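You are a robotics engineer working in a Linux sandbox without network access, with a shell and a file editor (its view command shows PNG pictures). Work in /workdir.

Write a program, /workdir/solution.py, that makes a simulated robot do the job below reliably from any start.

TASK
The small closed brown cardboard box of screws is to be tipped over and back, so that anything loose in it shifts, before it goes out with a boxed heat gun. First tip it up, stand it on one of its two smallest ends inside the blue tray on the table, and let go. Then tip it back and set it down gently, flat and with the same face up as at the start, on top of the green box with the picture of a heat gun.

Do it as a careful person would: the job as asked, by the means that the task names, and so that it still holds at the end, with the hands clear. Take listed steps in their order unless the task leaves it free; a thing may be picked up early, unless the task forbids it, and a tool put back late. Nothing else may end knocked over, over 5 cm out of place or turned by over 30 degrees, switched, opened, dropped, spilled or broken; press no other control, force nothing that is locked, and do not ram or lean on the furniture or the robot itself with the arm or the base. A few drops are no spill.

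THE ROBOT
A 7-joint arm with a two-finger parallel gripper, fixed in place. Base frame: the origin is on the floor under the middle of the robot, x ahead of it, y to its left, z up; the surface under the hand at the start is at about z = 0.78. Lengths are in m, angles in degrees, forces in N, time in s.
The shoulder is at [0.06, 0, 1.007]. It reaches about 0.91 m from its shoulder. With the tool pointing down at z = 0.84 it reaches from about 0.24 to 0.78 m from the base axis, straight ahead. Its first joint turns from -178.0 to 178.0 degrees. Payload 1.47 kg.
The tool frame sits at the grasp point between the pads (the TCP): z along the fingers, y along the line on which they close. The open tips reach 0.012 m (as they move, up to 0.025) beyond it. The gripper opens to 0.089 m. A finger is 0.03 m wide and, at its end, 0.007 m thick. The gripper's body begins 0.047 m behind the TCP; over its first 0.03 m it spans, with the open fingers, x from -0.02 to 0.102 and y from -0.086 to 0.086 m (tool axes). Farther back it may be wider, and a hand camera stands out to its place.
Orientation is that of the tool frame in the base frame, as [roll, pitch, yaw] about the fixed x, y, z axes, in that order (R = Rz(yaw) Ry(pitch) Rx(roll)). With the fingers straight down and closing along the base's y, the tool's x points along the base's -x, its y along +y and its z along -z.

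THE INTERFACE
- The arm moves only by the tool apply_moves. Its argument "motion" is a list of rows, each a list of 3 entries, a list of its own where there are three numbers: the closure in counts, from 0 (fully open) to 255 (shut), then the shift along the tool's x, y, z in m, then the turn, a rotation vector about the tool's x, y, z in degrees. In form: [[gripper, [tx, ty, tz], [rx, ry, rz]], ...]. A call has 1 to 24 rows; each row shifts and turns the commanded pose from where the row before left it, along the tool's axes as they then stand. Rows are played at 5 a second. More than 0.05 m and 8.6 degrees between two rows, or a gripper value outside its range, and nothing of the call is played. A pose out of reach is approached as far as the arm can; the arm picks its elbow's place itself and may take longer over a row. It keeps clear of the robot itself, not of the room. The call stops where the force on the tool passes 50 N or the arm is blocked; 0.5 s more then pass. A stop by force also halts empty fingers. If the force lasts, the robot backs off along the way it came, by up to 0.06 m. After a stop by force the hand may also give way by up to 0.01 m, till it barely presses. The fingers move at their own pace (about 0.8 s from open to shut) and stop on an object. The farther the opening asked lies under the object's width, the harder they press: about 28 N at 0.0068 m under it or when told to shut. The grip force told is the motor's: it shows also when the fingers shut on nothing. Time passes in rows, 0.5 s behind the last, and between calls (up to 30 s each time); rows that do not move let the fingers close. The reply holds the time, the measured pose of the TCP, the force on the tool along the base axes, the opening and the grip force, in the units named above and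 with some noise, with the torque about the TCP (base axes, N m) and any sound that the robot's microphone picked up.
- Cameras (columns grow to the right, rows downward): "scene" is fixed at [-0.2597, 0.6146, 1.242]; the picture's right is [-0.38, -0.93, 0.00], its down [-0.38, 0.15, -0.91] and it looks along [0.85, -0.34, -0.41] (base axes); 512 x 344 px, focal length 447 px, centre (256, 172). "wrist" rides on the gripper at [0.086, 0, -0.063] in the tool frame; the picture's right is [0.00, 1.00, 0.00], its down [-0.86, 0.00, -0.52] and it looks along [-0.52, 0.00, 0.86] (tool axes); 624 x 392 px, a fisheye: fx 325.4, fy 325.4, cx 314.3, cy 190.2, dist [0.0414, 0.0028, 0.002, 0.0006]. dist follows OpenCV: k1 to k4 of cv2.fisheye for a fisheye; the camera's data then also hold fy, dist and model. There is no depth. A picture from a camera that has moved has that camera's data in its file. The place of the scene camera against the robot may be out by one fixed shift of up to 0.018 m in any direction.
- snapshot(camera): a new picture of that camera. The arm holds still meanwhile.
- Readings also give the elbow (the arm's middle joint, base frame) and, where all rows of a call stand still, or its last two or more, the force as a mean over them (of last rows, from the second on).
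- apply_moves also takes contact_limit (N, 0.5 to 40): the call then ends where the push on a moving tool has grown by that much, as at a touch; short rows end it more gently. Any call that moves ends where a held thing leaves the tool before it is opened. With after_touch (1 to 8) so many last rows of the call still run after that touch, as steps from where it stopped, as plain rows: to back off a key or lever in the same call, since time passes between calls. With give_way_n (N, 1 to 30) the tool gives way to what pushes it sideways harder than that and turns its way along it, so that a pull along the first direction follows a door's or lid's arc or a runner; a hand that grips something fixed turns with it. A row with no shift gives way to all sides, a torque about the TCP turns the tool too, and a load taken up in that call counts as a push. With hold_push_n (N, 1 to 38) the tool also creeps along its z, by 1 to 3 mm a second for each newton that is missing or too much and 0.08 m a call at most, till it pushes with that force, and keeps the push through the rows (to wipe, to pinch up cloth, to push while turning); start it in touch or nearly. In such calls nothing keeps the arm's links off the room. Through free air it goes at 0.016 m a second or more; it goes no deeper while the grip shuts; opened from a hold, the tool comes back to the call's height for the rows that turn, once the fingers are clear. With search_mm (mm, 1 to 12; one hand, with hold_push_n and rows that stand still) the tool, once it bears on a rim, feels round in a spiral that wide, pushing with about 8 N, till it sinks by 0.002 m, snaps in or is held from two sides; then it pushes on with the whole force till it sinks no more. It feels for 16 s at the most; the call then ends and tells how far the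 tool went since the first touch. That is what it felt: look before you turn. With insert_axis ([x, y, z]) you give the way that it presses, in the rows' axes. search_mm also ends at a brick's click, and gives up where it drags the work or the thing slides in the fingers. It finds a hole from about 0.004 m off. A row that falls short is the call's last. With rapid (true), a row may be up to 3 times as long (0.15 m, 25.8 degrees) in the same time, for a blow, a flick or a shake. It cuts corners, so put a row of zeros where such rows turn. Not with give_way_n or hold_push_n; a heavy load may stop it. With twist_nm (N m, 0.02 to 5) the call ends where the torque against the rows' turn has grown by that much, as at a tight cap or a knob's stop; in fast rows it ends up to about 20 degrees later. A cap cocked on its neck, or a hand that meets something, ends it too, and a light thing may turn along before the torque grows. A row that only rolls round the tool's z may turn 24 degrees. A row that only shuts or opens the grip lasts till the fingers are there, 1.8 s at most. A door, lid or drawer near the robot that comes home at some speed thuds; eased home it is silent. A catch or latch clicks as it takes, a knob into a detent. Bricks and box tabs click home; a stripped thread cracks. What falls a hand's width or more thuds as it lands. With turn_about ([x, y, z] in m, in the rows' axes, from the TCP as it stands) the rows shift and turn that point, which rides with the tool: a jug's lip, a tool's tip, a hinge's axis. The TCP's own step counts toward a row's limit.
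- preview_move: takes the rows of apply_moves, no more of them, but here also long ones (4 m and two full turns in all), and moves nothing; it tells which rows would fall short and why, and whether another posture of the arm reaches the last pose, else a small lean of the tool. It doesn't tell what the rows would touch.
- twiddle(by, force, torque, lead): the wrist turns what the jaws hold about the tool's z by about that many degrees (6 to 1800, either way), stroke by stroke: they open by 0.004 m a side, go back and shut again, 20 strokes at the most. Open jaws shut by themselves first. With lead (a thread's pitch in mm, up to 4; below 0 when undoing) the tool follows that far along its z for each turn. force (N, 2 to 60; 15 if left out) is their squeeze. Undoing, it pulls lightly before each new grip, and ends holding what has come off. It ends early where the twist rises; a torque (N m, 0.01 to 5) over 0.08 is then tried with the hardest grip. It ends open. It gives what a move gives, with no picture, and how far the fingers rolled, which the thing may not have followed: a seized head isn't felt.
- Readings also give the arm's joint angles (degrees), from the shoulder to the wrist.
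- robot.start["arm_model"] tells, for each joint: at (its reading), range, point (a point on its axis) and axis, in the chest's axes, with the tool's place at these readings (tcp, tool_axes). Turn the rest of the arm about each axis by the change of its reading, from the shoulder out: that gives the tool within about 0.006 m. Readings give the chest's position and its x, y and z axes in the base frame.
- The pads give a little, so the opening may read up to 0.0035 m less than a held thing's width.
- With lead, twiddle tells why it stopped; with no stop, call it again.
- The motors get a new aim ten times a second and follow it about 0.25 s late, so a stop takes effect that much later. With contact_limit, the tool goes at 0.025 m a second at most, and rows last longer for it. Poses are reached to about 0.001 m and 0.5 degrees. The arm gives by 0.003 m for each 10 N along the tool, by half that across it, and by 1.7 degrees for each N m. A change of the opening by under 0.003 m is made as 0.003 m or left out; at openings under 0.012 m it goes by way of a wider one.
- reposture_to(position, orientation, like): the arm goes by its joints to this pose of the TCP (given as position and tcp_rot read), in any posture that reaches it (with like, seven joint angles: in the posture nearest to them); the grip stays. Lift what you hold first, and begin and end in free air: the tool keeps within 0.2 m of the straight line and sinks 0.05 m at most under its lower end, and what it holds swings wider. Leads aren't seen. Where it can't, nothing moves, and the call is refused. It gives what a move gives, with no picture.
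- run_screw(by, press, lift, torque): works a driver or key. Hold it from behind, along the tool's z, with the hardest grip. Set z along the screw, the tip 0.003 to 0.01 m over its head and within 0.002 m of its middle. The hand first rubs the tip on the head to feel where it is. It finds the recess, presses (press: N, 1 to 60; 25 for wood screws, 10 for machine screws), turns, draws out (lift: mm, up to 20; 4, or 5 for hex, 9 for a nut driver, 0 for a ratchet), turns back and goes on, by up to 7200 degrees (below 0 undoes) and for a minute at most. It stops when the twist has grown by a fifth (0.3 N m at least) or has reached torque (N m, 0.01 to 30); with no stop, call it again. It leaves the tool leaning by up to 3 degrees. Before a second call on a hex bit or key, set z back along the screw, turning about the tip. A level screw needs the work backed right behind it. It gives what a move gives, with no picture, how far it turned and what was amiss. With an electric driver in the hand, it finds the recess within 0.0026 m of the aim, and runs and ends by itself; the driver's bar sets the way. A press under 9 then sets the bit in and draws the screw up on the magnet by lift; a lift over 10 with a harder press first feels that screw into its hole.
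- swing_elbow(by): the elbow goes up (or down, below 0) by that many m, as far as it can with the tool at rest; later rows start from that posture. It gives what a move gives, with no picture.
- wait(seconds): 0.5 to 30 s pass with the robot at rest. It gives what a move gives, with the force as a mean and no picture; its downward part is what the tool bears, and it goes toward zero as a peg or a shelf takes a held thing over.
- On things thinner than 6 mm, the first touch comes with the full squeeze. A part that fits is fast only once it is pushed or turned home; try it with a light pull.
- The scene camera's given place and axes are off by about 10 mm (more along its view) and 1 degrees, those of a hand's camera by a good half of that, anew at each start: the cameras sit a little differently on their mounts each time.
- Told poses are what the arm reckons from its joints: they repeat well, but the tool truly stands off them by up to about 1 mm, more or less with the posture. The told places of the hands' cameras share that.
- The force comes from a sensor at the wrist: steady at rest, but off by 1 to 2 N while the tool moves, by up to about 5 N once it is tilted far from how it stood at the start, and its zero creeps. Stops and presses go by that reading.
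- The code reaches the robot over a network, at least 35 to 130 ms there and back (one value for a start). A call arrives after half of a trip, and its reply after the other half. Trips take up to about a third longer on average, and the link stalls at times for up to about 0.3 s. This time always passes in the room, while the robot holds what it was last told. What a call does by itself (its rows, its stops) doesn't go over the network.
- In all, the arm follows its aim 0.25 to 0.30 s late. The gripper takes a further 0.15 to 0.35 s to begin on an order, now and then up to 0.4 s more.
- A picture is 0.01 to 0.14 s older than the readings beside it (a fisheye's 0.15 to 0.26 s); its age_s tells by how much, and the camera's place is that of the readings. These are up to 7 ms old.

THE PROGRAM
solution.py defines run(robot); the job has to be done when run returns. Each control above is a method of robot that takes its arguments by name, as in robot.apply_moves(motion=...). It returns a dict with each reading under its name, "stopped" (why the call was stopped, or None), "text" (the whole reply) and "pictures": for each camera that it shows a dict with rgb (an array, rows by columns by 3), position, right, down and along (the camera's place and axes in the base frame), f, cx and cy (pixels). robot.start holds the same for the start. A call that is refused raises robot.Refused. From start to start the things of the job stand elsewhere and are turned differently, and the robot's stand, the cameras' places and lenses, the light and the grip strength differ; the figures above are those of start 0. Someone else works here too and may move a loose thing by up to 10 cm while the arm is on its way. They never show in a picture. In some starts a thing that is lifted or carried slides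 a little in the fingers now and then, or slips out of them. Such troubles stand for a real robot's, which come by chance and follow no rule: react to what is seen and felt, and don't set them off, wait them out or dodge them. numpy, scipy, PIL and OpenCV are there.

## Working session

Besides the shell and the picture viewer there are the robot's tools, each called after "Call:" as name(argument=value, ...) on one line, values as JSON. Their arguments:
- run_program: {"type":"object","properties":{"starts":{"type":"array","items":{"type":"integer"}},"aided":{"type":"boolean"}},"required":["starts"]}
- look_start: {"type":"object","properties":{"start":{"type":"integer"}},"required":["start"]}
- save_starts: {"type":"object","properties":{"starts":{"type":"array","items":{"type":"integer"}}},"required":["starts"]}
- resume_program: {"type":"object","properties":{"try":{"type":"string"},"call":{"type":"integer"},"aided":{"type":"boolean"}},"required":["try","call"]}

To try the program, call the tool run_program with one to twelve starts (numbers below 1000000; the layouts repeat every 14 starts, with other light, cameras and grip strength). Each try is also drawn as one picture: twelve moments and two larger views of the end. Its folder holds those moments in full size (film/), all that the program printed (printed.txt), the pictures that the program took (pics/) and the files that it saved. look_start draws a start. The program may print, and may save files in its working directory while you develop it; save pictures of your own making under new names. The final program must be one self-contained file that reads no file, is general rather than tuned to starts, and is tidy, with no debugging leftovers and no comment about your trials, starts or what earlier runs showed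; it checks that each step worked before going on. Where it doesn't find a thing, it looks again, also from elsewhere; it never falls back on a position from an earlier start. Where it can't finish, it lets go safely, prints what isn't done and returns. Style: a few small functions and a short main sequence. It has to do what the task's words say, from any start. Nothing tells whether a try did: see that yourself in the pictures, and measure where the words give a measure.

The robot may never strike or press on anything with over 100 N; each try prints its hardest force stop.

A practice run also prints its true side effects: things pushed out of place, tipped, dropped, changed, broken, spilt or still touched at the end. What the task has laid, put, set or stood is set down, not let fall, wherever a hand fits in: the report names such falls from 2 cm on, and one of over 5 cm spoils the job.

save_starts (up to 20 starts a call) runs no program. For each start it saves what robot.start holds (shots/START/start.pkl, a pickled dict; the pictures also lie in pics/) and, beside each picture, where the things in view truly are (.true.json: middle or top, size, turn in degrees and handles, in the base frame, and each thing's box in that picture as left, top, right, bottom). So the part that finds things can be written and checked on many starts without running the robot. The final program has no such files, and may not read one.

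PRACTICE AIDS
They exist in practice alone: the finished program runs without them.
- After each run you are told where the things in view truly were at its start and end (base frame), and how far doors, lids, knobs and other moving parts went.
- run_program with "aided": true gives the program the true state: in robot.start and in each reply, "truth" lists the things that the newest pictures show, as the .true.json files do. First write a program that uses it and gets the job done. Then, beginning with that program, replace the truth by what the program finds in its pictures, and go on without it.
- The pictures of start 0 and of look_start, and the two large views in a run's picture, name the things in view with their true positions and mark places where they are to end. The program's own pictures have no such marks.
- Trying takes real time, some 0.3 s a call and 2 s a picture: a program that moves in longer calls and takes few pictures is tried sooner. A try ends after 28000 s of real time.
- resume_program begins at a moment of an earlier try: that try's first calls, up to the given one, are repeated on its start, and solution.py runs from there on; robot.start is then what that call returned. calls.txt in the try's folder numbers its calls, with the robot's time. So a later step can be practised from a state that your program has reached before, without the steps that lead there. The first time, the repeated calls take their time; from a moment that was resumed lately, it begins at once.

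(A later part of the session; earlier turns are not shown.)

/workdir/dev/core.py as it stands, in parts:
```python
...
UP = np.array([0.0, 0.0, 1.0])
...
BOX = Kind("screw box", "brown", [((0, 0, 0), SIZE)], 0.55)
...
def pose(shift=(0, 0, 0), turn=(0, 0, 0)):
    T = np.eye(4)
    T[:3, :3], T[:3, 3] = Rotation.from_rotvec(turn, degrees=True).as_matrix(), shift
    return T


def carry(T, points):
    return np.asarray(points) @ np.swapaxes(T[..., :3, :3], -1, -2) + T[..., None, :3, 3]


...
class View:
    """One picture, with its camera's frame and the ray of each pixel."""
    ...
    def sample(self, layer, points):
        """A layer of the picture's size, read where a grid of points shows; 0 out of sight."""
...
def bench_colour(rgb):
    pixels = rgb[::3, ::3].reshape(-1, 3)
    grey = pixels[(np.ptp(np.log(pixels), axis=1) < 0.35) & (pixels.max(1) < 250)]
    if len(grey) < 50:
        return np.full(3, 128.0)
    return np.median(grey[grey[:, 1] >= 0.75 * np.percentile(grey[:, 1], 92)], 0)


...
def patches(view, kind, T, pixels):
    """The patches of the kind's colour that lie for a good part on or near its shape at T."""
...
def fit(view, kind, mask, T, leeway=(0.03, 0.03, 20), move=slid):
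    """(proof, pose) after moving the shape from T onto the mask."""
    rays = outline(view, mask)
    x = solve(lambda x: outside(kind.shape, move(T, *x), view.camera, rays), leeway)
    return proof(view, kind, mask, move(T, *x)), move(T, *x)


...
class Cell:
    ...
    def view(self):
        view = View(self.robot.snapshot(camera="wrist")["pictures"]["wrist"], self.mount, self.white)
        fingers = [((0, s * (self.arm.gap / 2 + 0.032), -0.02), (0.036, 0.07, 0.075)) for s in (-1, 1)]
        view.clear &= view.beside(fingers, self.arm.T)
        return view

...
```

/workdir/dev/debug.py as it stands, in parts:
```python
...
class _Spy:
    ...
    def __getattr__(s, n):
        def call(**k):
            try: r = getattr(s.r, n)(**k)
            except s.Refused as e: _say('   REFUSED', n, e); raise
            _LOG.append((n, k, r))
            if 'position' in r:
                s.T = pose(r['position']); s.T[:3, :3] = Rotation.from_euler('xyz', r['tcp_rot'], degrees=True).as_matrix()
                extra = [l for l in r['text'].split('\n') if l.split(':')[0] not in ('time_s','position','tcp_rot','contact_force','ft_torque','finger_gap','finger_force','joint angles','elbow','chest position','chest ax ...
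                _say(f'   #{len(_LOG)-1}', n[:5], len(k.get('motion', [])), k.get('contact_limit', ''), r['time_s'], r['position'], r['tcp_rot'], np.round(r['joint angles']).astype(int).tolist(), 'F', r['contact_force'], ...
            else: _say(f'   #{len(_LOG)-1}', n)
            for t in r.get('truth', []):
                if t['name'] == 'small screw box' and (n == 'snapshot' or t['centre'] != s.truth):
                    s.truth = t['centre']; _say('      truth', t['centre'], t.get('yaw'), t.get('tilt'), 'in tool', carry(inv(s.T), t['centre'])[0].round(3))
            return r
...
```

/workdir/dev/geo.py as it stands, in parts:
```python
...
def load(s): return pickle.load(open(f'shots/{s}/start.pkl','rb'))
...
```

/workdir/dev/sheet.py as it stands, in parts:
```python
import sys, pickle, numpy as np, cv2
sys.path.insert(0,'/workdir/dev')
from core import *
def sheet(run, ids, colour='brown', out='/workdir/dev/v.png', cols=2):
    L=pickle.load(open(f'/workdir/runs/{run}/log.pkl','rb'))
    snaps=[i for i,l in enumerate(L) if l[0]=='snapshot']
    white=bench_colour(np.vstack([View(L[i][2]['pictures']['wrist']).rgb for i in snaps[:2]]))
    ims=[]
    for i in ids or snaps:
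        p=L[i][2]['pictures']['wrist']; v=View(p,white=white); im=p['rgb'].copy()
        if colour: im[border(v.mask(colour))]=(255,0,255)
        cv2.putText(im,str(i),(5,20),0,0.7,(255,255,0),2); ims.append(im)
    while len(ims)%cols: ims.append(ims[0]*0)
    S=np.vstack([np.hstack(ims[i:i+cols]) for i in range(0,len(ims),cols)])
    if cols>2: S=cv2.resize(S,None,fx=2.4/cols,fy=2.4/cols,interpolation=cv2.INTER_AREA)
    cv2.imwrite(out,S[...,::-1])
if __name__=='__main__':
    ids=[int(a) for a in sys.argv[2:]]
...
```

```bash
cd /workdir && cat > dev/tr.sh <<'E'
#!/bin/sh
# compact trace
grep -v -e '^bench_frame' -e '^detect_carton' -e 'snapshot$' /workdir/runs/$1/trace.txt | sed -e 's/np.float64//g; s/array//g; s/  */ /g; s/\[ /[/g; s/, /,/g; s/stopped in row \([0-9]*\): the force on the tool changed.*/TOUCH \1/' | cut -c1-${2:-190}
E
chmod +x dev/tr.sh; dev/tr.sh 008_start6 | head -50; echo; dev/tr.sh 008_start12 | head -130
```

```text
 #1 apply 5 1.9 [-0.0349,0.3675,1.1202] [180.0,0.0,-179.9] [102,-18,2,110,1,88,-76] F [0.0,0.1,0.1] 0.0887 0.1 
 truth [0.126,0.694,0.797] -135.0 0 in tool [-0.161 0.326 0.323]
 #2 repos 0 4.3 [0.2366,0.3368,1.12] [-179.9,-10.1,117.5] [58,-23,-1,116,8,82,-61] F [0.1,0.2,-0.1] 0.0887 0.0 
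 #3 apply 10 7.8 [0.3901,0.4826,1.08] [-180.0,-30.9,117.0] [53,12,-9,91,33,71,-82] F [0.1,0.3,-0.1] 0.0887 0.0 
 truth [0.126,0.694,0.797] -135.0 0 in tool [0.119 -0.139 0.401]
 #5 apply 18 12.4 [0.2744,0.5359,1.0804] [-179.8,-31.2,6.6] [70,10,10,93,-34,70,83] F [0.2,0.4,-0.2] 0.0887 0.1 
 truth [0.126,0.694,0.797] -135.0 0 in tool [-0.257 -0.173 0.176]
calibrate () -> (T([0.0054 0.0029 0.0085] rv[0.4 -0.5 0. ]),T([0.353 0.548 0.84 ] rv[0. 0. 118.7])) 0.1s
 #7 apply 14 16.4 [0.4615,0.2621,1.0802] [179.9,-31.0,33.1] [63,-25,-26,132,-19,41,14] F [0.0,0.5,-0.3] 0.0887 0.1 
 truth [0.126,0.694,0.797] -135.0 0 in tool [-0.185 -0.545 0.219]
search (heat gun box) -> (T([0.5319 0.3096 0.82 ] rv[0. 0. -136.]),.) 0.2s
 #9 apply 20 21.4 [0.1157,0.6624,1.0802] [179.9,-30.9,85.4] [89,14,-5,93,2,42,-1] F [0.4,0.5,-0.3] 0.0887 0.1 
 truth [0.126,0.694,0.797] -135.0 0 in tool [-0.118 0.007 0.26 ]
search (screw box) -> (T([0.1255 0.6959 0.7975] rv[0. 0. 45.]),.) 0.2s
track (blue tray) -> True T([0.353 0.548 0.84 ] rv[0. 0. 118.7]) proof 0.96 0.1s
find_box () -> None T([0.1255 0.6959 0.7975] rv[0. 0. 45.]) 0.5s
plan_transfer (tray_spots) -> (Grasp(front=([0.,1.,0.]),spot=([0. ,0. ,0.0073]),tilt=(7.5),width=(0.07),up=([0.,0.,1.])),bench_spots,tray_spots) 1.2s
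 #11 apply 10 25.6 [0.1244,0.6954,0.8752] [-179.8,-7.8,134.7] [79,49,6,62,2,65,-52] F [-0.1,-0.2,0.1] 0.0887 0.0 
 truth [0.207,0.732,0.797] -138.0 0 in tool [-0.042 0.085 0.073]
 truth [0.207,0.732,0.797] -138.0 0 in tool [-0.042 0.085 0.073]
track (screw box) -> False T([0.1255 0.6959 0.7975] rv[0. 0. 45.]) proof -0.25 0.1s
aim TROUBLE the screw box is not where it was
 #13 apply 6 27.7 [0.1244,0.6954,0.8754] [-179.8,-7.8,134.7] [79,49,6,62,2,65,-52] F [0.1,0.0,0.0] 0.0887 0.0 
 #14 apply 7 29.7 [0.1247,0.6957,0.945] [-179.9,-7.8,134.7] [79,48,7,52,1,75,-51] F [0.1,0.0,-0.1] 0.0887 0.0 
 #15 apply 10 32.3 [0.1169,0.6163,1.08] [179.8,-31.2,84.7] [86,5,-2,105,0,39,0] F [0.2,0.4,-0.4] 0.0887 0.0 
 truth [0.207,0.732,0.797] -138.0 0 in tool [-0.041 0.078 0.306]
 #17 apply 5 34.6 [0.1923,0.6542,1.0799] [-179.9,-30.8,78.6] [82,15,-4,92,2,43,-1] F [0.5,0.5,-0.3] 0.0887 0.0 
 truth [0.207,0.732,0.797] -138.0 0 in tool [-0.077 -0. 0.284]
search (screw box) -> (T([0.2068 0.7332 0.7975] rv[0. 0. 42.]),.) 1.2s
track (blue tray) -> True T([0.353 0.548 0.84 ] rv[0. 0. 118.7]) proof 0.96 0.1s
find_box () -> None T([0.2068 0.7332 0.7975] rv[0. 0. 42.]) 1.4s
plan_transfer TROUBLE there is no free way to take the screw box
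 #19 apply 6 41.6 [0.1922,0.6541,1.0799] [-179.9,-30.8,78.7] [82,15,-4,92,2,43,-1] F [0.5,0.5,-0.3] 0.0887 0.0 
 #20 apply 3 42.8 [0.1915,0.6559,1.0802] [-179.9,-30.8,78.7] [82,15,-4,91,2,43,-1] F [0.1,0.5,-0.3] 0.0887 0.0 
 truth [0.207,0.732,0.797] -138.0 0 in tool [-0.078 0.001 0.283]
search (screw box) -> (T([0.2066 0.7331 0.7975] rv[0. 0. 41.8]),.) 0.6s
track (blue tray) -> True T([0.353 0.548 0.84 ] rv[0. 0. 118.7]) proof 0.95 0.1s
find_box () -> None T([0.2066 0.7331 0.7975] rv[0. 0. 41.8]) 0.7s
plan_transfer TROUBLE there is no free way to take the screw box
 #22 apply 6 50.2 [0.1915,0.6558,1.0802] [-179.9,-30.8,78.7] [82,15,-4,91,2,43,-1] F [0.2,0.5,-0.3] 0.0887 0.0 
 #23 apply 3 51.4 [0.191,0.6543,1.0798] [179.7,-31.1,78.9] [82,14,-4,92,1,42,-1] F [0.3,0.4,-0.3] 0.0887 0.1 
 truth [0.207,0.732,0.797] -138.0 0 in tool [-0.078 -0.001 0.283]
search (screw box) -> (T([0.2068 0.733 0.7975] rv[0. 0. 42.]),.) 0.5s
track (blue tray) -> True T([0.353 0.548 0.84 ] rv[0. 0. 118.7]) proof 0.96 0.1s
find_box () -> None T([0.2068 0.733 0.7975] rv[0. 0. 42.]) 0.6s
plan_transfer TROUBLE there is no free way to take the screw box
 #25 apply 6 57.3 [0.1909,0.6544,1.0799] [179.7,-31.2,78.9] [82,14,-4,92,1,42,-1] F [0.3,0.4,-0.3] 0.0887 0.0 
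 #26 apply 3 58.5 [0.1909,0.6544,1.0799] [179.7,-31.2,78.9] [82,14,-4,92,1,42,-1] F [0.5,0.4,-0.3] 0.0887 0.0 
 truth [0.207,0.732,0.797] -138.0 0 in tool [-0.079 -0.001 0.283]
search (screw box) -> (T([0.207 0.733 0.7975] rv[0. 0. 42.1]),.) 0.4s

 #1 apply 3 1.4 [0.3455,0.2521,1.1199] [-180.0,-0.1,179.9] [43,-18,-1,110,0,88,-138] F [0.1,0.3,-0.1] 0.0888 0.1 
 truth [0.239,0.615,0.797] 57.0 0 in tool [0.107 0.363 0.323]
 #2 repos 0 3.7 [0.2838,0.3062,1.12] [-180.0,-10.0,108.8] [50,-23,-1,116,8,82,-61] F [0.4,0.3,0.3] 0.0888 0.0 
 #3 apply 8 5.9 [0.4197,0.3813,1.0796] [-180.0,-31.0,108.9] [47,0,-12,105,32,69,-84] F [1.2,0.6,-0.3] 0.0888 0.0 
 truth [0.239,0.615,0.797] 57.0 0 in tool [0.094 -0.095 0.386]
 #5 apply 18 10.4 [0.3131,0.436,1.0811] [179.9,-31.1,-2.6] [28,-5,43,109,-28,68,82] F [0.1,0.4,0.4] 0.0888 0.0 
 truth [0.239,0.615,0.797] 57.0 0 in tool [-0.217 -0.176 0.201]
calibrate () -> (T([0.0041 -0.0044 0.0003] rv[0.8 -0.3 0. ]),T([0.3912 0.443 0.84 ] rv[0. 0. -43.5])) 0.1s
 #7 apply 14 14.3 [0.5012,0.1504,1.0788] [-179.8,-30.8,18.5] [30,-25,-10,134,-8,40,6] F [0.5,1.0,0.4] 0.0888 0.0 
 truth [0.239,0.615,0.797] 57.0 0 in tool [-0.231 -0.523 0.192]
search (heat gun box) -> (T([0.5754 0.177 0.82 ] rv[0. 0. 44.]),.) 0.2s
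 #9 apply 20 19.4 [0.1953,0.5699,1.0787] [179.6,-30.8,77.0] [60,-1,17,112,0,38,0] F [1.0,0.9,-0.2] 0.0888 0.1 
 truth [0.239,0.615,0.797] 57.0 0 in tool [-0.098 0.031 0.27 ]
search (screw box) -> (T([0.2387 0.616 0.7975] rv[0. 0. 56.9]),.) 0.2s
track (blue tray) -> True T([0.3912 0.443 0.84 ] rv[0. 0. -43.5]) proof 0.87 0.1s
find_box () -> None T([0.2387 0.616 0.7975] rv[0. 0. 56.9]) 0.5s
plan_transfer (tray_spots) -> (Grasp(front=([0.,1.,0.]),spot=([0. ,0. ,0.0088]),tilt=(-15.0),width=(0.07),up=([0.,0.,1.])),bench_spots,tray_spots) 6.3s
 #11 apply 14 29.4 [0.2386,0.6169,0.8764] [179.9,14.8,146.6] [71,45,13,68,-23,76,-59] F [0.1,0.1,0.4] 0.0888 0.0 
 truth [0.239,0.615,0.797] 57.0 0 in tool [0.019 -0.002 0.077]
track (screw box) -> True T([0.2398 0.616 0.7975] rv[0. 0. 56.7]) proof 0.93 0.1s
aim () -> [0.2398 0.616 0.8063 146.7316 -15. ] 0.1s
 #13 apply 5 6 33.3 [0.24,0.6157,0.8063] [179.9,14.8,147.0] [70,49,12,72,-25,67,-57] F [0.1,0.3,0.1] 0.0888 0.1 
 truth [0.239,0.615,0.797] 57.0 0 in tool [0.003 -0.001 0.009]
track (screw box) -> True T([0.2404 0.6157 0.7975] rv[0. 0. 56.9]) proof 0.81 0.1s
aim () -> [0.2404 0.6157 0.8063 146.9412 -15. ] 0.1s
 #15 apply 6 35.9 [0.2397,0.6159,0.8067] [180.0,14.8,147.0] [70,49,12,72,-25,67,-57] F [-0.6,-0.5,3.1] 0.0689 12.8 
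 truth [0.239,0.616,0.798] 57.0 0 in tool [0.003 -0. 0.008]
 truth [0.239,0.616,0.798] 57.0 0 in tool [0.003 -0. 0.008]
 #17 apply 6 37.8 [0.2395,0.6159,0.8363] [179.9,14.8,147.0] [70,47,13,71,-24,71,-58] F [-0.4,0.3,-0.6] 0.0689 12.9 
 truth [0.239,0.617,0.827] 57.0 0 in tool [0.003 0.001 0.009]
 #18 apply 14 42.9 [0.1795,0.6193,0.8364] [-179.9,14.7,-129.7] [55,35,31,99,-38,42,-125] F [0.2,0.7,-0.4] 0.0689 12.4 
 truth [0.179,0.62,0.827] 140.0 0 in tool [0.002 0.001 0.009]
 truth [0.179,0.62,0.827] 140.0 0 in tool [0.002 0.001 0.009]
check_hold () -> None T([-0.0009 0.0002 0.0107] rv[-166.9 -0. 90.1]) 0.1s
goal_stays (bench_spots) -> True 0.0s
 #20 apply 3 44.2 [0.1783,0.6168,0.8378] [179.9,13.3,-129.3] [54,36,32,99,-36,44,-127] F [0.3,0.7,-0.3] 0.0689 13.1 
 truth [0.178,0.617,0.828] 141.0 1 in tool [0.002 0. 0.01 ]
 #21 apply 4 5 45.9 [0.1779,0.6177,0.8198] [-179.8,12.9,-129.7] [55,38,30,98,-37,43,-125] F [0.3,0.4,-0.7] 0.0689 13.7 
 truth [0.178,0.618,0.81] 140.0 2 in tool [0.002 0. 0.01 ]
 #22 apply 23 2.5 49.2 [0.1783,0.6174,0.808] [179.8,13.4,-129.8] [55,38,30,99,-38,41,-124] F [0.3,0.4,0.5] 0.0689 13.3 TOUCH 14
 truth [0.178,0.618,0.799] 140.0 1 in tool [0.002 0.001 0.009]
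lower () -> True 0.0s
 #23 apply 6 51.6 [0.1783,0.6174,0.808] [179.8,13.4,-129.8] [55,38,30,99,-38,41,-124] F [0.3,0.8,0.1] 0.0888 0.0 
 truth [0.178,0.618,0.797] 140.0 0 in tool [0.002 0.001 0.011]
 #24 apply 7 53.5 [0.1776,0.6175,0.8778] [-179.9,13.0,-129.7] [53,33,34,96,-33,49,-129] F [0.4,0.8,-0.1] 0.0888 0.0 
 #25 wait 0 55.6 [0.1776,0.6174,0.8777] [-179.9,13.0,-129.7] [53,33,34,96,-33,49,-129] F [0.2,0.7,-0.3] 0.0888 0.1 
 truth [0.178,0.618,0.797] 140.0 0 in tool [0.017 0. 0.079]
track (screw box) -> True T([0.1772 0.6197 0.7975] rv[0. 0. 140.4]) proof 0.96 0.1s
plan_transfer (tray_spots) -> (Grasp(front=([-0.,-1.,-0.]),spot=([0. ,0.028 ,0.0104]),tilt=(52.5),width=(0.07),up=([0.,1.,0.])),tray_spots,None) 1.7s
 #27 apply 17 61.6 [0.1682,0.6065,0.9196] [179.8,-22.2,134.1] [47,26,32,100,8,46,-64] F [0.6,0.6,-0.2] 0.0888 0.1 
 #28 apply 17 66.5 [0.1584,0.5989,0.8785] [-179.9,-52.2,50.2] [72,19,14,120,-102,31,123] F [1.4,1.7,0.6] 0.0888 0.2 
 truth [0.178,0.618,0.797] 140.0 0 in tool [-0.048 0.003 0.071]
track (screw box) -> True T([0.1772 0.617 0.7975] rv[0. 0. 140.6]) proof 0.96 0.1s
aim () -> [0.1595 0.5954 0.8079 50.5695 52.5 ] 0.1s
 #30 apply 3 67.8 [0.1594,0.5954,0.8776] [179.9,-52.9,50.9] [72,19,14,120,-104,31,125] F [1.2,2.0,0.2] 0.0888 0.1 
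 #31 apply 5 6 71.6 [0.1598,0.5954,0.8081] [179.5,-52.5,50.6] [73,28,14,118,-114,35,135] F [1.0,1.6,0.4] 0.0888 0.0 
 truth [0.178,0.618,0.797] 140.0 0 in tool [0.009 -0.001 0.03 ]
track (screw box) -> True T([0.1775 0.6174 0.7975] rv[0. 0. 140.5]) proof 0.95 0.1s
aim () -> [0.1597 0.5958 0.8079 50.5238 52.5 ] 0.1s
 #33 apply 6 74.7 [0.1596,0.5952,0.8082] [179.8,-52.3,50.4] [73,28,14,118,-114,35,135] F [1.0,1.5,0.2] 0.0689 12.6 
 truth [0.178,0.618,0.798] 140.0 0 in tool [0.01 -0. 0.029]
 truth [0.178,0.618,0.798] 140.0 0 in tool [0.01 -0. 0.029]
 #35 apply 6 76.6 [0.1595,0.5955,0.8381] [179.8,-52.3,50.4] [72,24,15,119,-109,33,130] F [1.0,1.4,-0.2] 0.0689 12.5 
 truth [0.178,0.618,0.827] 140.0 0 in tool [0.009 -0. 0.03 ]
 #36 apply 16 81.7 [0.2585,0.5401,1.0195] [-179.9,-15.5,100.7] [54,9,14,101,8,57,-37] F [0.2,0.7,-0.7] 0.0689 12.7 
 truth [0.255,0.557,0.994] -169.0 37 in tool [0.01 -0. 0.029]
 #37 apply 16 83.2 [0.3085,0.5126,1.0208] [179.8,4.2,128.2] [55,21,14,82,-9,80,-59] F [0.0,0.3,-0.1] 0.0619 0.0 stopped in row 5: the held thing left the tool; the commanded pose is ['stoppe
 truth [0.239,0.654,0.799] 180.0 177 in tool [0.17 0.032 0.21 ]
 #38 apply 6 85.5 [0.3087,0.5124,1.0209] [179.8,4.2,128.1] [55,21,14,82,-9,80,-59] F [-0.1,0.3,-0.2] 0.0888 0.1 
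 truth [0.238,0.654,0.797] 180.0 180 in tool [0.171 0.031 0.212]
 #39 apply 13 88.7 [0.2698,0.4456,1.0796] [-179.9,-30.8,64.8] [46,-20,17,130,10,39,-8] F [1.0,1.0,-0.1] 0.0888 0.1 
 truth [0.238,0.654,0.797] 180.0 180 in tool [0.006 -0.117 0.333]
 #41 apply 7 91.3 [0.2156,0.5782,1.0807] [179.9,-31.4,74.6] [48,1,27,110,-1,38,1] F [0.6,0.8,-0.2] 0.0888 0.0 
 truth [0.238,0.654,0.797] 180.0 180 in tool [-0.08 0.001 0.283]
search (screw box) -> (T([0.2379 0.6545 0.7975] rv[0. 0. -0.3]),.) 1.1s
track (blue tray) -> True T([0.3912 0.443 0.84 ] rv[0. 0. -43.5]) proof 0.89 0.1s
find_box () -> None T([0.2379 0.6545 0.7975] rv[0. 0. 179.7]) 1.3s
plan_transfer (tray_spots) -> (Grasp(front=([-0.,-1.,-0.]),spot=([0. ,0. ,0.0088]),tilt=(15.0),width=(0.07),up=([0.,0.,1.])),bench_spots,tray_spots) 1.0s
 #43 apply 10 95.7 [0.2376,0.6542,0.8759] [-179.7,-14.8,89.8] [55,38,24,86,-14,44,-8] F [0.5,1.1,0.2] 0.0888 0.0 
 truth [0.238,0.654,0.797] 180.0 180 in tool [-0.02 0.001 0.076]
track (screw box) -> True T([0.2386 0.6541 0.7975] rv[0. 0. 179.8]) proof 0.95 0.1s
aim () -> [0.2386 0.6541 0.8063 89.8452 15. ] 0.1s
 #45 apply 5 6 99.6 [0.2389,0.6541,0.806] [179.8,-15.1,90.0] [56,44,22,89,-17,36,-6] F [0.6,0.5,0.2] 0.0888 0.2 
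 truth [0.238,0.654,0.797] 180.0 180 in tool [-0.002 -0.001 0.009]
track (screw box) -> True T([0.2388 0.6537 0.7975] rv[0. 0. 179.7]) proof 0.91 0.0s
aim () -> [0.2388 0.6537 0.8063 89.7339 15. ] 0.1s
 #47 apply 6 102.4 [0.2385,0.6543,0.8066] [179.8,-15.2,90.0] [56,44,22,89,-17,36,-7] F [0.5,0.5,0.2] 0.0689 13.3 
 truth [0.239,0.654,0.798] 180.0 180 in tool [-0.003 0. 0.008]
 truth [0.239,0.654,0.798] 180.0 180 in tool [-0.003 0. 0.008]
 #49 apply 6 104.3 [0.2385,0.6547,0.8359] [179.8,-15.2,90.0] [56,41,23,88,-16,39,-7] F [0.4,0.7,-0.5] 0.0689 13.4 
 truth [0.238,0.654,0.827] 180.0 180 in tool [-0.003 -0.001 0.008]
 #50 apply 5 107.3 [0.1599,0.6403,0.8372] [-179.9,-14.8,80.5] [65,34,19,98,-18,35,12] F [0.3,0.4,-0.4] 0.0689 12.9 
 truth [0.16,0.64,0.828] 170.0 179 in tool [-0.003 0. 0.009]
 truth [0.16,0.64,0.828] 170.0 180 in tool [-0.003 0. 0.009]
check_hold () -> None T([-0.0043 0.0003 0.0101] rv[-167.1 0.1 -89.7]) 0.0s
goal_stays (bench_spots) -> True 0.0s
 #52 apply 3 108.6 [0.1602,0.6421,0.8379] [179.9,-13.2,80.4] [65,36,19,96,-18,38,12] F [0.5,0.4,-0.6] 0.0689 13.3 
 truth [0.16,0.641,0.829] 170.0 179 in tool [-0.003 -0. 0.008]
 #53 apply 4 5 110.3 [0.1597,0.6419,0.8204] [179.9,-12.7,80.5] [66,37,18,95,-18,37,12] F [0.5,0.6,-0.3] 0.0689 12.8 
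 truth [0.159,0.641,0.811] 170.0 178 in tool [-0.003 -0.001 0.009]
 #54 apply 24 2.5 113.8 [0.1601,0.6429,0.8084] [-179.7,-12.8,80.3] [66,39,18,96,-18,36,12] F [0.4,-0.1,0.7] 0.0689 12.8 TOUCH 15
 truth [0.16,0.642,0.799] 170.0 178 in tool [-0.003 0. 0.009]
lower () -> True 0.0s
 #55 apply 6 116.0 [0.1601,0.6429,0.8084] [-179.7,-12.8,80.3] [66,39,18,96,-18,36,12] F [0.6,0.1,0.1] 0.0888 0.0 
 truth [0.159,0.642,0.797] 170.0 180 in tool [-0.004 -0.001 0.011]
 #56 apply 7 118.0 [0.1601,0.6423,0.8791] [179.8,-12.8,80.5] [64,32,20,93,-16,44,11] F [0.4,0.3,0.1] 0.0888 0.1 
 #57 wait 0 120.0 [0.1601,0.6422,0.879] [179.8,-12.8,80.5] [64,32,20,93,-16,44,11] F [0.5,0.2,0.0] 0.0888 0.1 
 truth [0.159,0.642,0.797] 170.0 180 in tool [-0.019 -0.001 0.08 ]
track (screw box) -> True T([0.1595 0.6419 0.7975] rv[0. 0. 170.3]) proof 0.94 0.1s
plan_transfer (tray_spots) -> (Grasp(front=([-0.,-1.,-0.]),spot=([0. ,0.028 ,0.0104]),tilt=(52.5),width=(0.07),up=([0.,1.,0.])),tray_spots,None) 1.4s
 #59 apply 8 123.7 [0.1544,0.6142,0.8781] [-180.0,-52.7,80.2] [106,28,-32,130,-21,-31,29] F [1.4,1.3,0.1] 0.0888 0.1 
 truth [0.159,0.642,0.797] 170.0 180 in tool [-0.047 -0. 0.072]
track (screw box) -> True T([0.1597 0.6418 0.7975] rv[0. 0. 170.4]) proof 0.96 0.0s
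aim () -> [0.1551 0.6142 0.8079 80.4329 52.5 ] 0.1s
 #61 apply 5 6 127.7 [0.1552,0.6135,0.8073] [179.9,-52.5,80.7] [105,41,-30,127,-18,-40,30] F [1.2,1.5,-0.1] 0.0888 0.1 
 truth [0.159,0.642,0.797] 170.0 180 in tool [0.009 -0.001 0.029]
track (screw box) -> True T([0.1599 0.6416 0.7975] rv[0. 0. 170.4]) proof 0.97 0.0s
aim () -> [0.1552 0.614 0.8079 80.3929 52.5 ] 0.1s
 #63 apply 6 130.7 [0.1552,0.6135,0.8077] [179.8,-52.5,80.8] [105,41,-31,127,-18,-40,30] F [1.2,1.2,0.8] 0.0689 13.3 
 truth [0.159,0.642,0.798] 170.0 180 in tool [0.01 -0.001 0.029]
 #65 apply 6 132.6 [0.1552,0.6141,0.8379] [-179.4,-52.4,80.1] [105,36,-30,129,-20,-36,30] F [0.9,1.6,-0.6] 0.0689 13.1 
 truth [0.159,0.642,0.828] 170.0 179 in tool [0.009 -0.001 0.028]
 #66 apply 15 138.9 [0.2569,0.5508,1.0195] [180.0,-14.4,119.3] [71,14,-6,94,14,64,-59] F [0.3,0.2,-0.5] 0.0689 13.0 
 truth [0.249,0.565,0.994] -151.0 142 in tool [0.009 0. 0.029]
 #67 apply 14 140.2 [0.3039,0.5214,1.0216] [179.8,2.3,137.4] [71,20,-6,82,0,78,-72] F [0.2,0.2,-0.4] 0.0619 0.2 stopped in row 4: the held thing left the tool; the commanded pose is ['heard:
 truth [0.233,0.708,0.797] 151.0 0 in tool [0.187 0.089 0.218]
 #68 apply 6 143.3 [0.3048,0.5212,1.0216] [179.8,2.3,137.4] [71,20,-6,82,0,79,-72] F [0.0,0.1,-0.1] 0.0888 0.0 
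 #69 apply 14 146.7 [0.2647,0.4541,1.0797] [-179.9,-31.1,65.6] [64,-18,1,129,1,38,0] F [0.7,0.9,0.1] 0.0888 0.1 
 truth [0.233,0.708,0.797] 151.0 0 in tool [0.041 -0.133 0.355]
 #71 apply 9 149.4 [0.2122,0.6315,1.0799] [180.0,-30.9,76.4] [68,11,9,97,-3,41,2] F [0.4,0.8,-0.2] 0.0888 0.1 
```

```bash
cd /workdir && dev/tr.sh 008_start12 170| tail -n +131 | grep -v -e '^aim' -e 'blue tray' -e '^search' | head -120; python3 - <<'E'
import pickle
L=pickle.load(open('/workdir/runs/008_start12/log.pkl','rb'))
print(L[37][2]['text']); print(L[67][2]['text'])
E
```

```text
 truth [0.233,0.708,0.797] 151.0 0 in tool [-0.077 0.002 0.283]
find_box () -> None T([0.233 0.7082 0.7975] rv[0. 0. 151.]) 1.1s
plan_transfer (tray_spots) -> (Grasp(front=([-0.,-1.,-0.]),spot=([0. ,0.028 ,0.0109]),tilt=(37.5),width=(0.07),up=([0.,1.,0.])),tray_spots,None) 1.3s
 #73 apply 9 154.0 [0.2202,0.683,0.8785] [180.0,-37.5,61.3] [88,33,-13,102,-23,10,39] F [0.7,1.1,0.3] 0.0888 0.0 
 truth [0.233,0.708,0.797] 151.0 0 in tool [-0.027 -0.001 0.082]
track (screw box) -> True T([0.2334 0.7076 0.7975] rv[0. 0. 151.]) proof 0.96 0.1s
 #75 apply 5 6 157.9 [0.2202,0.6832,0.808] [-180.0,-37.5,60.8] [91,42,-18,102,-23,2,44] F [0.6,1.3,0.4] 0.0888 0.1 
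 truth [0.233,0.708,0.797] 151.0 0 in tool [0.015 -0.001 0.026]
track (screw box) -> True T([0.2335 0.7078 0.7975] rv[0. 0. 151.1]) proof 0.96 0.0s
 #77 apply 6 160.4 [0.2202,0.6832,0.8084] [-180.0,-37.5,60.8] [91,42,-18,102,-23,2,44] F [0.6,1.1,0.4] 0.0689 13.0 
 truth [0.233,0.708,0.798] 151.0 0 in tool [0.016 -0.001 0.025]
 truth [0.233,0.708,0.798] 151.0 0 in tool [0.016 -0.001 0.025]
 #79 apply 6 162.3 [0.22,0.6833,0.8382] [-180.0,-37.5,60.8] [90,38,-16,102,-23,5,42] F [0.7,0.7,-0.3] 0.0689 12.6 
 truth [0.233,0.708,0.827] 151.0 0 in tool [0.015 -0.001 0.026]
 #80 apply 16 167.2 [0.2979,0.5897,1.0211] [-180.0,1.0,109.0] [64,37,8,57,-5,88,-39] F [-0.5,-0.5,-0.2] 0.0689 13.0 
 truth [0.293,0.603,0.995] -161.0 39 in tool [0.015 -0. 0.026]
 #81 apply 15 170.8 [0.4004,0.466,1.0012] [-180.0,52.7,173.1] [67,12,3,110,-62,62,-70] F [0.0,0.8,0.2] 0.0689 12.7 
 truth [0.412,0.465,0.975] -97.0 90 in tool [0.014 0. 0.025]
 truth [0.412,0.465,0.975] -97.0 90 in tool [0.014 0. 0.025]
check_hold () -> None T([0.0155 -0.0004 0.0257] rv[-142.5 0.2 -90.2]) 0.0s
goal_stays (tray_spots) -> True 0.1s
 #83 apply 3 172.2 [0.4006,0.4675,1.0022] [-180.0,52.6,173.1] [67,12,3,109,-62,62,-70] F [0.0,0.7,0.4] 0.0689 12.1 
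 truth [0.412,0.466,0.975] -97.0 90 in tool [0.015 -0. 0.026]
 #84 apply 15 5 178.2 [0.4005,0.4655,0.8744] [-180.0,52.4,173.4] [70,23,-1,114,-70,54,-55] F [0.3,1.0,0.3] 0.0689 12.8 
 truth [0.412,0.465,0.845] -97.0 90 in tool [0.016 0.001 0.027]
 #85 apply 24 2.5 181.3 [0.4016,0.4655,0.8637] [-179.9,52.4,173.4] [70,24,-1,114,-71,54,-54] F [0.4,1.2,1.4] 0.0689 13.2 TOUCH 13
 truth [0.413,0.465,0.834] -97.0 90 in tool [0.017 0.001 0.027]
lower () -> True 0.0s
 #86 apply 6 183.7 [0.4016,0.4655,0.8637] [-179.9,52.4,173.4] [70,24,-1,114,-71,54,-54] F [0.2,1.2,1.0] 0.0888 0.0 
 #87 apply 8 185.8 [0.4011,0.4655,0.9401] [-179.9,52.4,173.4] [69,16,0,113,-66,58,-63] F [0.3,0.6,0.6] 0.0888 0.1 
 #88 wait 0 187.9 [0.4011,0.4656,0.94] [-179.9,52.4,173.4] [69,16,0,113,-66,58,-63] F [0.3,0.7,0.6] 0.0888 0.1 
 truth [0.413,0.465,0.834] -97.0 90 in tool [0.077 0.001 0.074]
track (screw box) -> False T([0.4123 0.4639 0.834 ] rv[90. 0. -96.7]) proof 0.47 0.1s
 #90 apply 6 189.8 [0.4011,0.4656,0.94] [-179.9,52.4,173.4] [69,16,0,113,-66,58,-63] F [0.2,0.7,0.9] 0.0888 0.0 
 #91 apply 7 191.8 [0.4019,0.4651,1.0105] [-180.0,52.4,173.4] [68,11,2,109,-61,62,-72] F [0.3,0.9,0.6] 0.0888 0.0 
 #92 apply 24 197.2 [0.3641,0.4,1.0796] [-179.6,-30.9,52.9] [52,-17,1,128,1,38,-1] F [0.2,0.6,0.2] 0.0888 0.1 
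 truth [0.413,0.465,0.834] -97.0 90 in tool [-0.056 0.002 0.253]
 #94 apply 11 200.7 [0.1799,0.5926,1.0794] [179.7,-31.3,78.3] [62,2,16,108,-2,38,2] F [0.5,0.4,-0.2] 0.0888 0.0 
 truth [0.413,0.465,0.834] -97.0 90 in tool [-0.194 0.253 0.171]
 #96 apply 20 205.4 [0.5456,0.2126,1.0812] [-179.9,-30.6,23.9] [35,-12,-11,123,-4,39,2] F [0.4,0.7,0.3] 0.0888 0.0 
 truth [0.413,0.465,0.834] -97.0 90 in tool [-0.142 -0.284 0.204]
 #98 apply 14 209.6 [0.3069,0.4477,1.0773] [179.8,-30.7,61.0] [56,-16,5,127,2,38,-1] F [0.7,0.7,0.3] 0.0888 0.0 
 truth [0.413,0.465,0.834] -97.0 90 in tool [-0.067 0.084 0.243]
 #100 apply 5 212.0 [0.3635,0.4011,1.0807] [-180.0,-31.2,53.1] [51,-17,2,128,1,38,-1] F [0.2,0.8,0.3] 0.0888 0.0 
 truth [0.413,0.465,0.834] -97.0 90 in tool [-0.059 0.001 0.253]
find_box () -> None T([0.4118 0.4656 0.834 ] rv[90. 0. -96.2]) 2.9s
plan_transfer (carton_spots) -> (Grasp(front=([-0.,-0.,-1.]),spot=([0. ,0.028 ,0.0109]),tilt=(52.5),width=(0.07),up=([0.,0.,1.])),carton_spots,None) 0.1s
 #102 apply 11 215.5 [0.4017,0.4665,0.9399] [180.0,-52.7,-6.4] [40,20,33,112,-74,66,120] F [-0.1,0.7,1.0] 0.0888 0.1 
 truth [0.413,0.465,0.834] -97.0 90 in tool [-0.077 0. 0.073]
track (screw box) -> True T([0.4115 0.4644 0.834 ] rv[90. 0. -96.2]) proof 0.91 0.1s
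 #104 apply 5 6 219.7 [0.4006,0.4653,0.8623] [-180.0,-52.6,-6.3] [42,28,30,113,-82,65,130] F [0.4,0.9,0.8] 0.0888 0.1 
 truth [0.413,0.465,0.834] -97.0 90 in tool [-0.015 -0.001 0.027]
track (screw box) -> True T([0.4115 0.4643 0.834 ] rv[90. 0. -96.1]) proof 0.89 0.0s
 #106 apply 6 222.8 [0.3998,0.4656,0.8625] [179.9,-52.4,-6.2] [42,28,31,113,-81,64,129] F [-0.1,0.6,1.0] 0.0689 12.9 
 truth [0.413,0.465,0.834] -97.0 90 in tool [-0.015 -0.001 0.028]
 #108 apply 6 224.7 [0.4005,0.466,0.8926] [179.9,-52.4,-6.2] [41,24,32,113,-78,65,126] F [0.0,0.9,0.0] 0.0689 12.5 
 truth [0.413,0.465,0.864] -97.0 90 in tool [-0.015 -0. 0.027]
 #109 apply 13 226.2 [0.4004,0.466,1.0036] [-179.6,-52.3,-6.2] [39,13,34,110,-67,66,111] F [0.1,1.2,0.6] 0.0592 0.1 stopped in row 5: the held thing left the tool; the co
 truth [0.415,0.465,0.834] -96.0 90 in tool [-0.125 0. 0.115]
 #110 apply 6 228.2 [0.4005,0.4659,1.0034] [-179.6,-52.3,-6.2] [39,13,34,110,-67,66,111] F [0.3,1.0,0.8] 0.0888 0.0 
 #111 apply 12 231.2 [0.3629,0.4012,1.0805] [179.9,-31.1,52.9] [49,-17,4,128,2,38,-1] F [0.6,1.1,0.5] 0.0888 0.0 
 truth [0.415,0.465,0.834] -96.0 90 in tool [-0.057 0.003 0.254]
find_box () -> None T([0.415 0.4652 0.834 ] rv[90. 0. -96.5]) 0.9s
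plan_transfer (carton_spots) -> (Grasp(front=([-0.,-0.,-1.]),spot=([0. ,0.028 ,0.0109]),tilt=(52.5),width=(0.07),up=([0.,0.,1.])),carton_spots,None) 0.1s
 #113 apply 12 235.2 [0.4045,0.466,0.94] [-179.7,-52.5,-6.6] [37,20,36,112,-75,66,120] F [0.1,1.1,0.6] 0.0888 0.0 
 truth [0.415,0.465,0.834] -96.0 90 in tool [-0.078 0. 0.073]
track (screw box) -> True T([0.414 0.4645 0.834 ] rv[90. 0. -95.8]) proof 0.88 0.1s
 #115 apply 5 6 239.5 [0.403,0.4655,0.8618] [179.5,-52.6,-5.5] [40,28,32,113,-82,65,129] F [0.1,0.7,0.8] 0.0888 0.0 
 truth [0.415,0.465,0.834] -96.0 90 in tool [-0.015 -0.001 0.026]
track (screw box) -> True T([0.4142 0.4642 0.834 ] rv[90. 0. -95.6]) proof 0.84 0.1s
 #117 apply 6 242.5 [0.4027,0.4655,0.8622] [179.5,-52.6,-5.5] [40,28,32,113,-82,65,129] F [0.2,0.7,0.7] 0.0689 13.0 
 truth [0.416,0.465,0.834] -96.0 90 in tool [-0.014 -0.001 0.028]
 truth [0.416,0.465,0.834] -96.0 90 in tool [-0.014 -0.001 0.028]
 #119 apply 6 244.4 [0.4029,0.466,0.8922] [-179.8,-52.5,-5.6] [39,24,34,114,-80,64,126] F [0.2,1.1,0.0] 0.0689 12.8 
 truth [0.416,0.465,0.864] -95.0 90 in tool [-0.014 -0. 0.028]
 #120 apply 13 247.8 [0.4991,0.3025,1.0207] [-179.9,-7.6,-38.5] [13,10,27,98,-13,72,82] F [-0.7,-0.2,-0.4] 0.0689 13.1 
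 truth [0.49,0.31,0.992] -129.0 45 in tool [-0.015 -0. 0.027]
 #121 apply 12 250.8 [0.5941,0.1387,0.9683] [179.7,37.4,-71.1] [-13,25,16,90,30,79,65] F [0.8,1.0,-0.4] 0.0689 13.4 
 truth [0.585,0.166,0.956] -161.0 0 in tool [-0.015 -0. 0.027]
 truth [0.585,0.166,0.956] -161.0 0 in tool [-0.015 -0. 0.027]
check_hold () -> None T([-0.0172 -0. 0.0272] rv[-141.8 -0.4 90. ]) 0.0s
goal_stays (carton_spots) -> True 0.1s
 #123 apply 3 252.2 [0.5959,0.1378,0.968] [-180.0,38.1,-71.3] [-13,25,16,90,30,79,64] F [0.9,0.7,-0.9] 0.0689 13.3 
 truth [0.587,0.166,0.956] -162.0 1 in tool [-0.016 -0.001 0.028]
 #124 apply 9 5 255.9 [0.5958,0.1382,0.9002] [-179.9,38.3,-70.9] [-14,29,18,95,30,71,60] F [0.6,0.6,-0.8] 0.0689 12.8 
 truth [0.587,0.166,0.888] -161.0 1 in tool [-0.015 -0.001 0.028]
 #125 apply 23 2.5 258.9 [0.5964,0.1374,0.8897] [-179.9,38.3,-71.0] [-14,30,18,96,30,70,60] F [0.7,0.7,-0.2] 0.0689 12.8 TOUCH 12
 truth [0.587,0.165,0.878] -161.0 0 in tool [-0.016 -0. 0.027]
lower () -> True 0.0s
 #126 apply 6 261.4 [0.5964,0.1374,0.8897] [-179.9,38.3,-71.0] [-14,30,18,96,30,70,60] F [0.7,0.8,0.1] 0.0888 0.0 
 truth [0.587,0.165,0.877] -161.0 0 in tool [-0.015 -0. 0.028]
 #127 apply 7 263.4 [0.5968,0.1375,0.9608] [180.0,38.3,-71.0] [-14,26,18,90,29,78,64] F [0.9,1.0,-0.1] 0.0888 0.1 
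 #128 wait 0 265.4 [0.5968,0.1375,0.9607] [179.9,38.3,-71.1] [-14,26,18,90,29,78,64] F [1.0,0.9,-0.3] 0.0888 0.0 
 truth [0.587,0.165,0.877] -161.0 0 in tool [0.029 0. 0.084]
track (screw box) -> True T([0.5847 0.1678 0.8775] rv[0. 0. -161.1]) proof 0.92 0.1s
time_s: 83.2
position: [0.3085, 0.5126, 1.0208]
tcp_rot: [179.8, 4.2, 128.2]
contact_force: [0.0, 0.3, -0.1]
ft_torque: [-0.04, 0.01, -0.01]
finger_gap: 0.0619
finger_force: 0.0
joint angles: [54.6, 20.6, 14.1, 81.8, -8.7, 80.2, -58.7]
elbow: [0.1372, 0.1299, 1.263]
joints allow a turn about the tool's z of: [240.0, -120.0]
chest position: [0.0, -0.0, 1.007]
chest axes: [[1.0, 0.0, 0.0], [0.0, 1.0, 0.0], [0.0, 0.0, 1.0]]
stopped in row 5: the held thing left the tool; the commanded pose is now the measured one
time_s: 140.2
position: [0.3039, 0.5214, 1.0216]
tcp_rot: [179.8, 2.3, 137.4]
contact_force: [0.2, 0.2, -0.4]
ft_torque: [-0.03, 0.04, -0.01]
finger_gap: 0.0619
finger_force: 0.2
joint angles: [70.6, 20.3, -6.1, 81.7, -0.1, 78.5, -72.5]
elbow: [0.1151, 0.1399, 1.264]
joints allow a turn about the tool's z of: [260.0, -110.0]
chest position: [0.0, -0.0, 1.007]
chest axes: [[1.0, 0.0, 0.0], [0.0, 1.0, 0.0], [0.0, 0.0, 1.0]]
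heard: thud
stopped in row 4: the held thing left the tool; the commanded pose is now the measured one
```

```bash
cd /workdir && for r in 7 26; do echo == $r; grep -n -B14 -A4 'left the tool' runs/008_start$r/trace.txt | sed -e 's/np.float64//g; s/array//g; s/  */ /g; s/\[ /[/g; s/, /,/g' | grep -v -e snapshot -e '-aim' -e '-track' | cut -c1-190; done
```

```text
== 7
215- #91 apply 3 178.5 [0.03,0.5944,0.9275] [179.8,-45.1,122.5] [47,15,47,124,61,14,-89] F [-0.3,0.2,-0.1] 0.0888 0.2 ['stops so far: 1']
216- #92 apply 5 6 182.4 [0.0312,0.5947,0.8586] [179.8,-45.1,121.9] [44,30,53,122,70,2,-106] F [-0.3,0.1,0.2] 0.0888 0.1 ['stops so far: 1']
218- truth [0.023,0.602,0.83] 31.0 90 in tool [-0.013 -0.003 0.028]
221- #94 apply 6 185.3 [0.0312,0.5946,0.859] [179.8,-45.1,122.0] [44,30,54,122,70,2,-106] F [-0.2,0.0,2.6] 0.0689 16.8 ['stops so far: 1']
222- truth [0.025,0.604,0.83] 32.0 90 in tool [-0.013 -0. 0.028]
224- truth [0.025,0.604,0.83] 32.0 90 in tool [-0.013 -0. 0.028]
225- #96 apply 6 187.4 [0.0312,0.5946,0.8884] [179.8,-45.0,122.4] [46,22,50,123,65,8,-98] F [-0.3,0.3,-0.4] 0.0689 16.8 ['stops so far: 1']
226- truth [0.025,0.604,0.859] 32.0 90 in tool [-0.013 -0. 0.029]
227- #97 apply 19 192.0 [0.2761,0.3824,1.0202] [179.7,0.3,35.9] [15,-10,43,116,7,72,19] F [0.0,0.1,-0.9] 0.0689 16.5 ['stops so far: 1']
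228- truth [0.265,0.375,0.992] -54.0 44 in tool [-0.013 -0.001 0.028]
229: #98 apply 18 193.4 [0.3315,0.3345,1.02] [-179.8,10.0,17.4] [9,-3,38,109,7,82,28] F [0.0,0.2,-0.3] 0.0619 0.0 stopped in row 4: the held thing left the tool; the commanded pose is ['stop
230- truth [0.201,0.448,0.801] 170.0 180 in tool [-0.051 -0.147 0.232]
231- #99 apply 6 195.9 [0.3314,0.3346,1.0199] [-179.9,10.0,17.5] [9,-3,38,109,7,82,28] F [0.0,0.0,-0.1] 0.0888 0.1 ['stops so far: 1']
232- #100 apply 11 198.7 [0.2656,0.2663,1.0799] [-179.9,-30.9,52.2] [29,-56,16,151,23,55,-18] F [-0.1,-0.1,-0.3] 0.0888 0.1 ['stops so far: 1']
== 26
34- #13 apply 3 36.1 [0.2382,0.6146,0.8759] [179.8,14.9,147.5] [66,45,21,69,-30,76,-57] F [0.7,0.3,0.3] 0.0887 0.0 
35- #14 apply 5 6 39.9 [0.2387,0.6143,0.8065] [-179.9,15.0,147.4] [65,50,20,72,-31,69,-54] F [0.3,0.1,0.0] 0.0887 0.0 
37- truth [0.239,0.615,0.797] 57.0 0 in tool [0.003 0.001 0.009]
40- #16 apply 6 42.8 [0.2387,0.6143,0.8072] [-179.9,15.0,147.4] [65,50,20,72,-31,69,-54] F [0.4,-0.3,0.3] 0.0687 17.9 
41- truth [0.239,0.615,0.798] 57.0 0 in tool [0.003 0.001 0.009]
43- truth [0.239,0.615,0.798] 57.0 0 in tool [0.003 0.001 0.009]
44- #18 apply 6 44.8 [0.2389,0.6141,0.8363] [-179.9,15.1,147.4] [65,48,21,71,-31,72,-55] F [0.5,0.3,-0.7] 0.0687 18.6 
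45- truth [0.239,0.615,0.827] 57.0 0 in tool [0.003 0.001 0.009]
46: #19 apply 14 48.0 [0.2004,0.6184,0.8391] [179.7,15.1,-159.4] [58,38,29,92,-40,52,-96] F [-0.8,0.6,2.7] 0.0623 0.9 stopped in row 8: the held thing left the tool; the commanded pose is ['
47- truth [0.212,0.617,0.797] 93.0 0 in tool [0.001 -0.006 0.043]
48- #20 apply 4 49.7 [0.1596,0.5991,0.8387] [179.8,15.1,-159.3] [59,34,30,99,-40,51,-91] F [0.6,0.6,3.6] 0.0623 0.8 
49- truth [0.173,0.598,0.797] 90.0 0 in tool [-0.001 -0.006 0.043]
50- #21 apply 22 3 51.0 [0.159,0.5993,0.8387] [180.0,14.8,-159.6] [59,34,30,98,-39,51,-91] F [0.9,-0.8,2.0] 0.0621 1.0 stopped in row 3: the force on the tool changed by as much as was aske 
```

```bash
cd /workdir && cat > dev/face.py <<'E'
import sys, pickle, numpy as np, cv2
sys.path.insert(0,'/workdir/dev')
from core import *
def load(run): return pickle.load(open(f'/workdir/runs/{run}/log.pkl','rb'))
def views(L):
    snaps=[i for i,l in enumerate(L) if l[0]=='snapshot']
    white=bench_colour(np.vstack([View(L[i][2]['pictures']['wrist']).rgb for i in snaps[:2]]))
    return snaps, white
def truth(L,i):
    for t in L[i][2].get('truth',[]):
        if t['name']=='small screw box': return t
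def rect(L,i,white,step=0.00033):
    p=L[i][2]['pictures']['wrist']; v=View(p,white=white); t=truth(L,i)
    T=pose(t['centre'],t['yaw']*UP)
    sc,T=fit(v,BOX,patches(v,BOX,T,30),T,(0.03,0.03,20,0.005))
    x,y=np.meshgrid(np.arange(-.038,.038,step),np.arange(.053,-.053,-step))
    pts=carry(T,np.dstack([x,y,np.full_like(x,.0175)]))
    return np.dstack([v.sample(p['rgb'][...,c].astype(np.float32),pts) for c in range(3)]),t,sc
if __name__=='__main__':
    L=load(sys.argv[1]); snaps,white=views(L); ims=[]
    for i in map(int,sys.argv[2:]):
        im,t,sc=rect(L,i,white); g=im.sum(2); g=cv2.GaussianBlur(g,(0,0),1.0); 
        m=np.zeros_like(g); m[14:-14,14:-14]=1
        lo=cv2.GaussianBlur(g*m,(0,0),25)/cv2.GaussianBlur(m,(0,0),25)
        e=np.clip(128+(g/lo-1)*2500,0,255); e=np.dstack([e]*3)
        o=np.uint8(np.vstack([im,e])).copy(); cv2.putText(o,f"{i} t{t['tilt']}",(10,30),0,0.7,(255,255,255),2); ims.append(o); print(i,t['yaw'],t['tilt'],round(sc,2))
    cv2.imwrite('/workdir/dev/v.png',np.hstack(ims)[...,::-1])
E
export OMP_NUM_THREADS=1; python3 dev/face.py 008_start12 29 32 44 46 60 62 76
```

```text
29 140.0 0 0.97
32 140.0 0 0.96
44 180.0 180 0.96
46 180.0 180 0.95
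60 170.0 180 0.95
62 170.0 180 0.96
76 151.0 0 0.96/workdir/dev/face.py:25: RuntimeWarning: invalid value encountered in divide
  e=np.clip(128+(g/lo-1)*2500,0,255); e=np.dstack([e]*3)
/workdir/dev/face.py:26: RuntimeWarning: invalid value encountered in cast
  o=np.uint8(np.vstack([im,e])).copy(); cv2.putText(o,f"{i} t{t['tilt']}",(10,30),0,0.7,(255,255,255),2); ims.append(o); print(i,t['yaw'],t['tilt'],round(sc,2))
```

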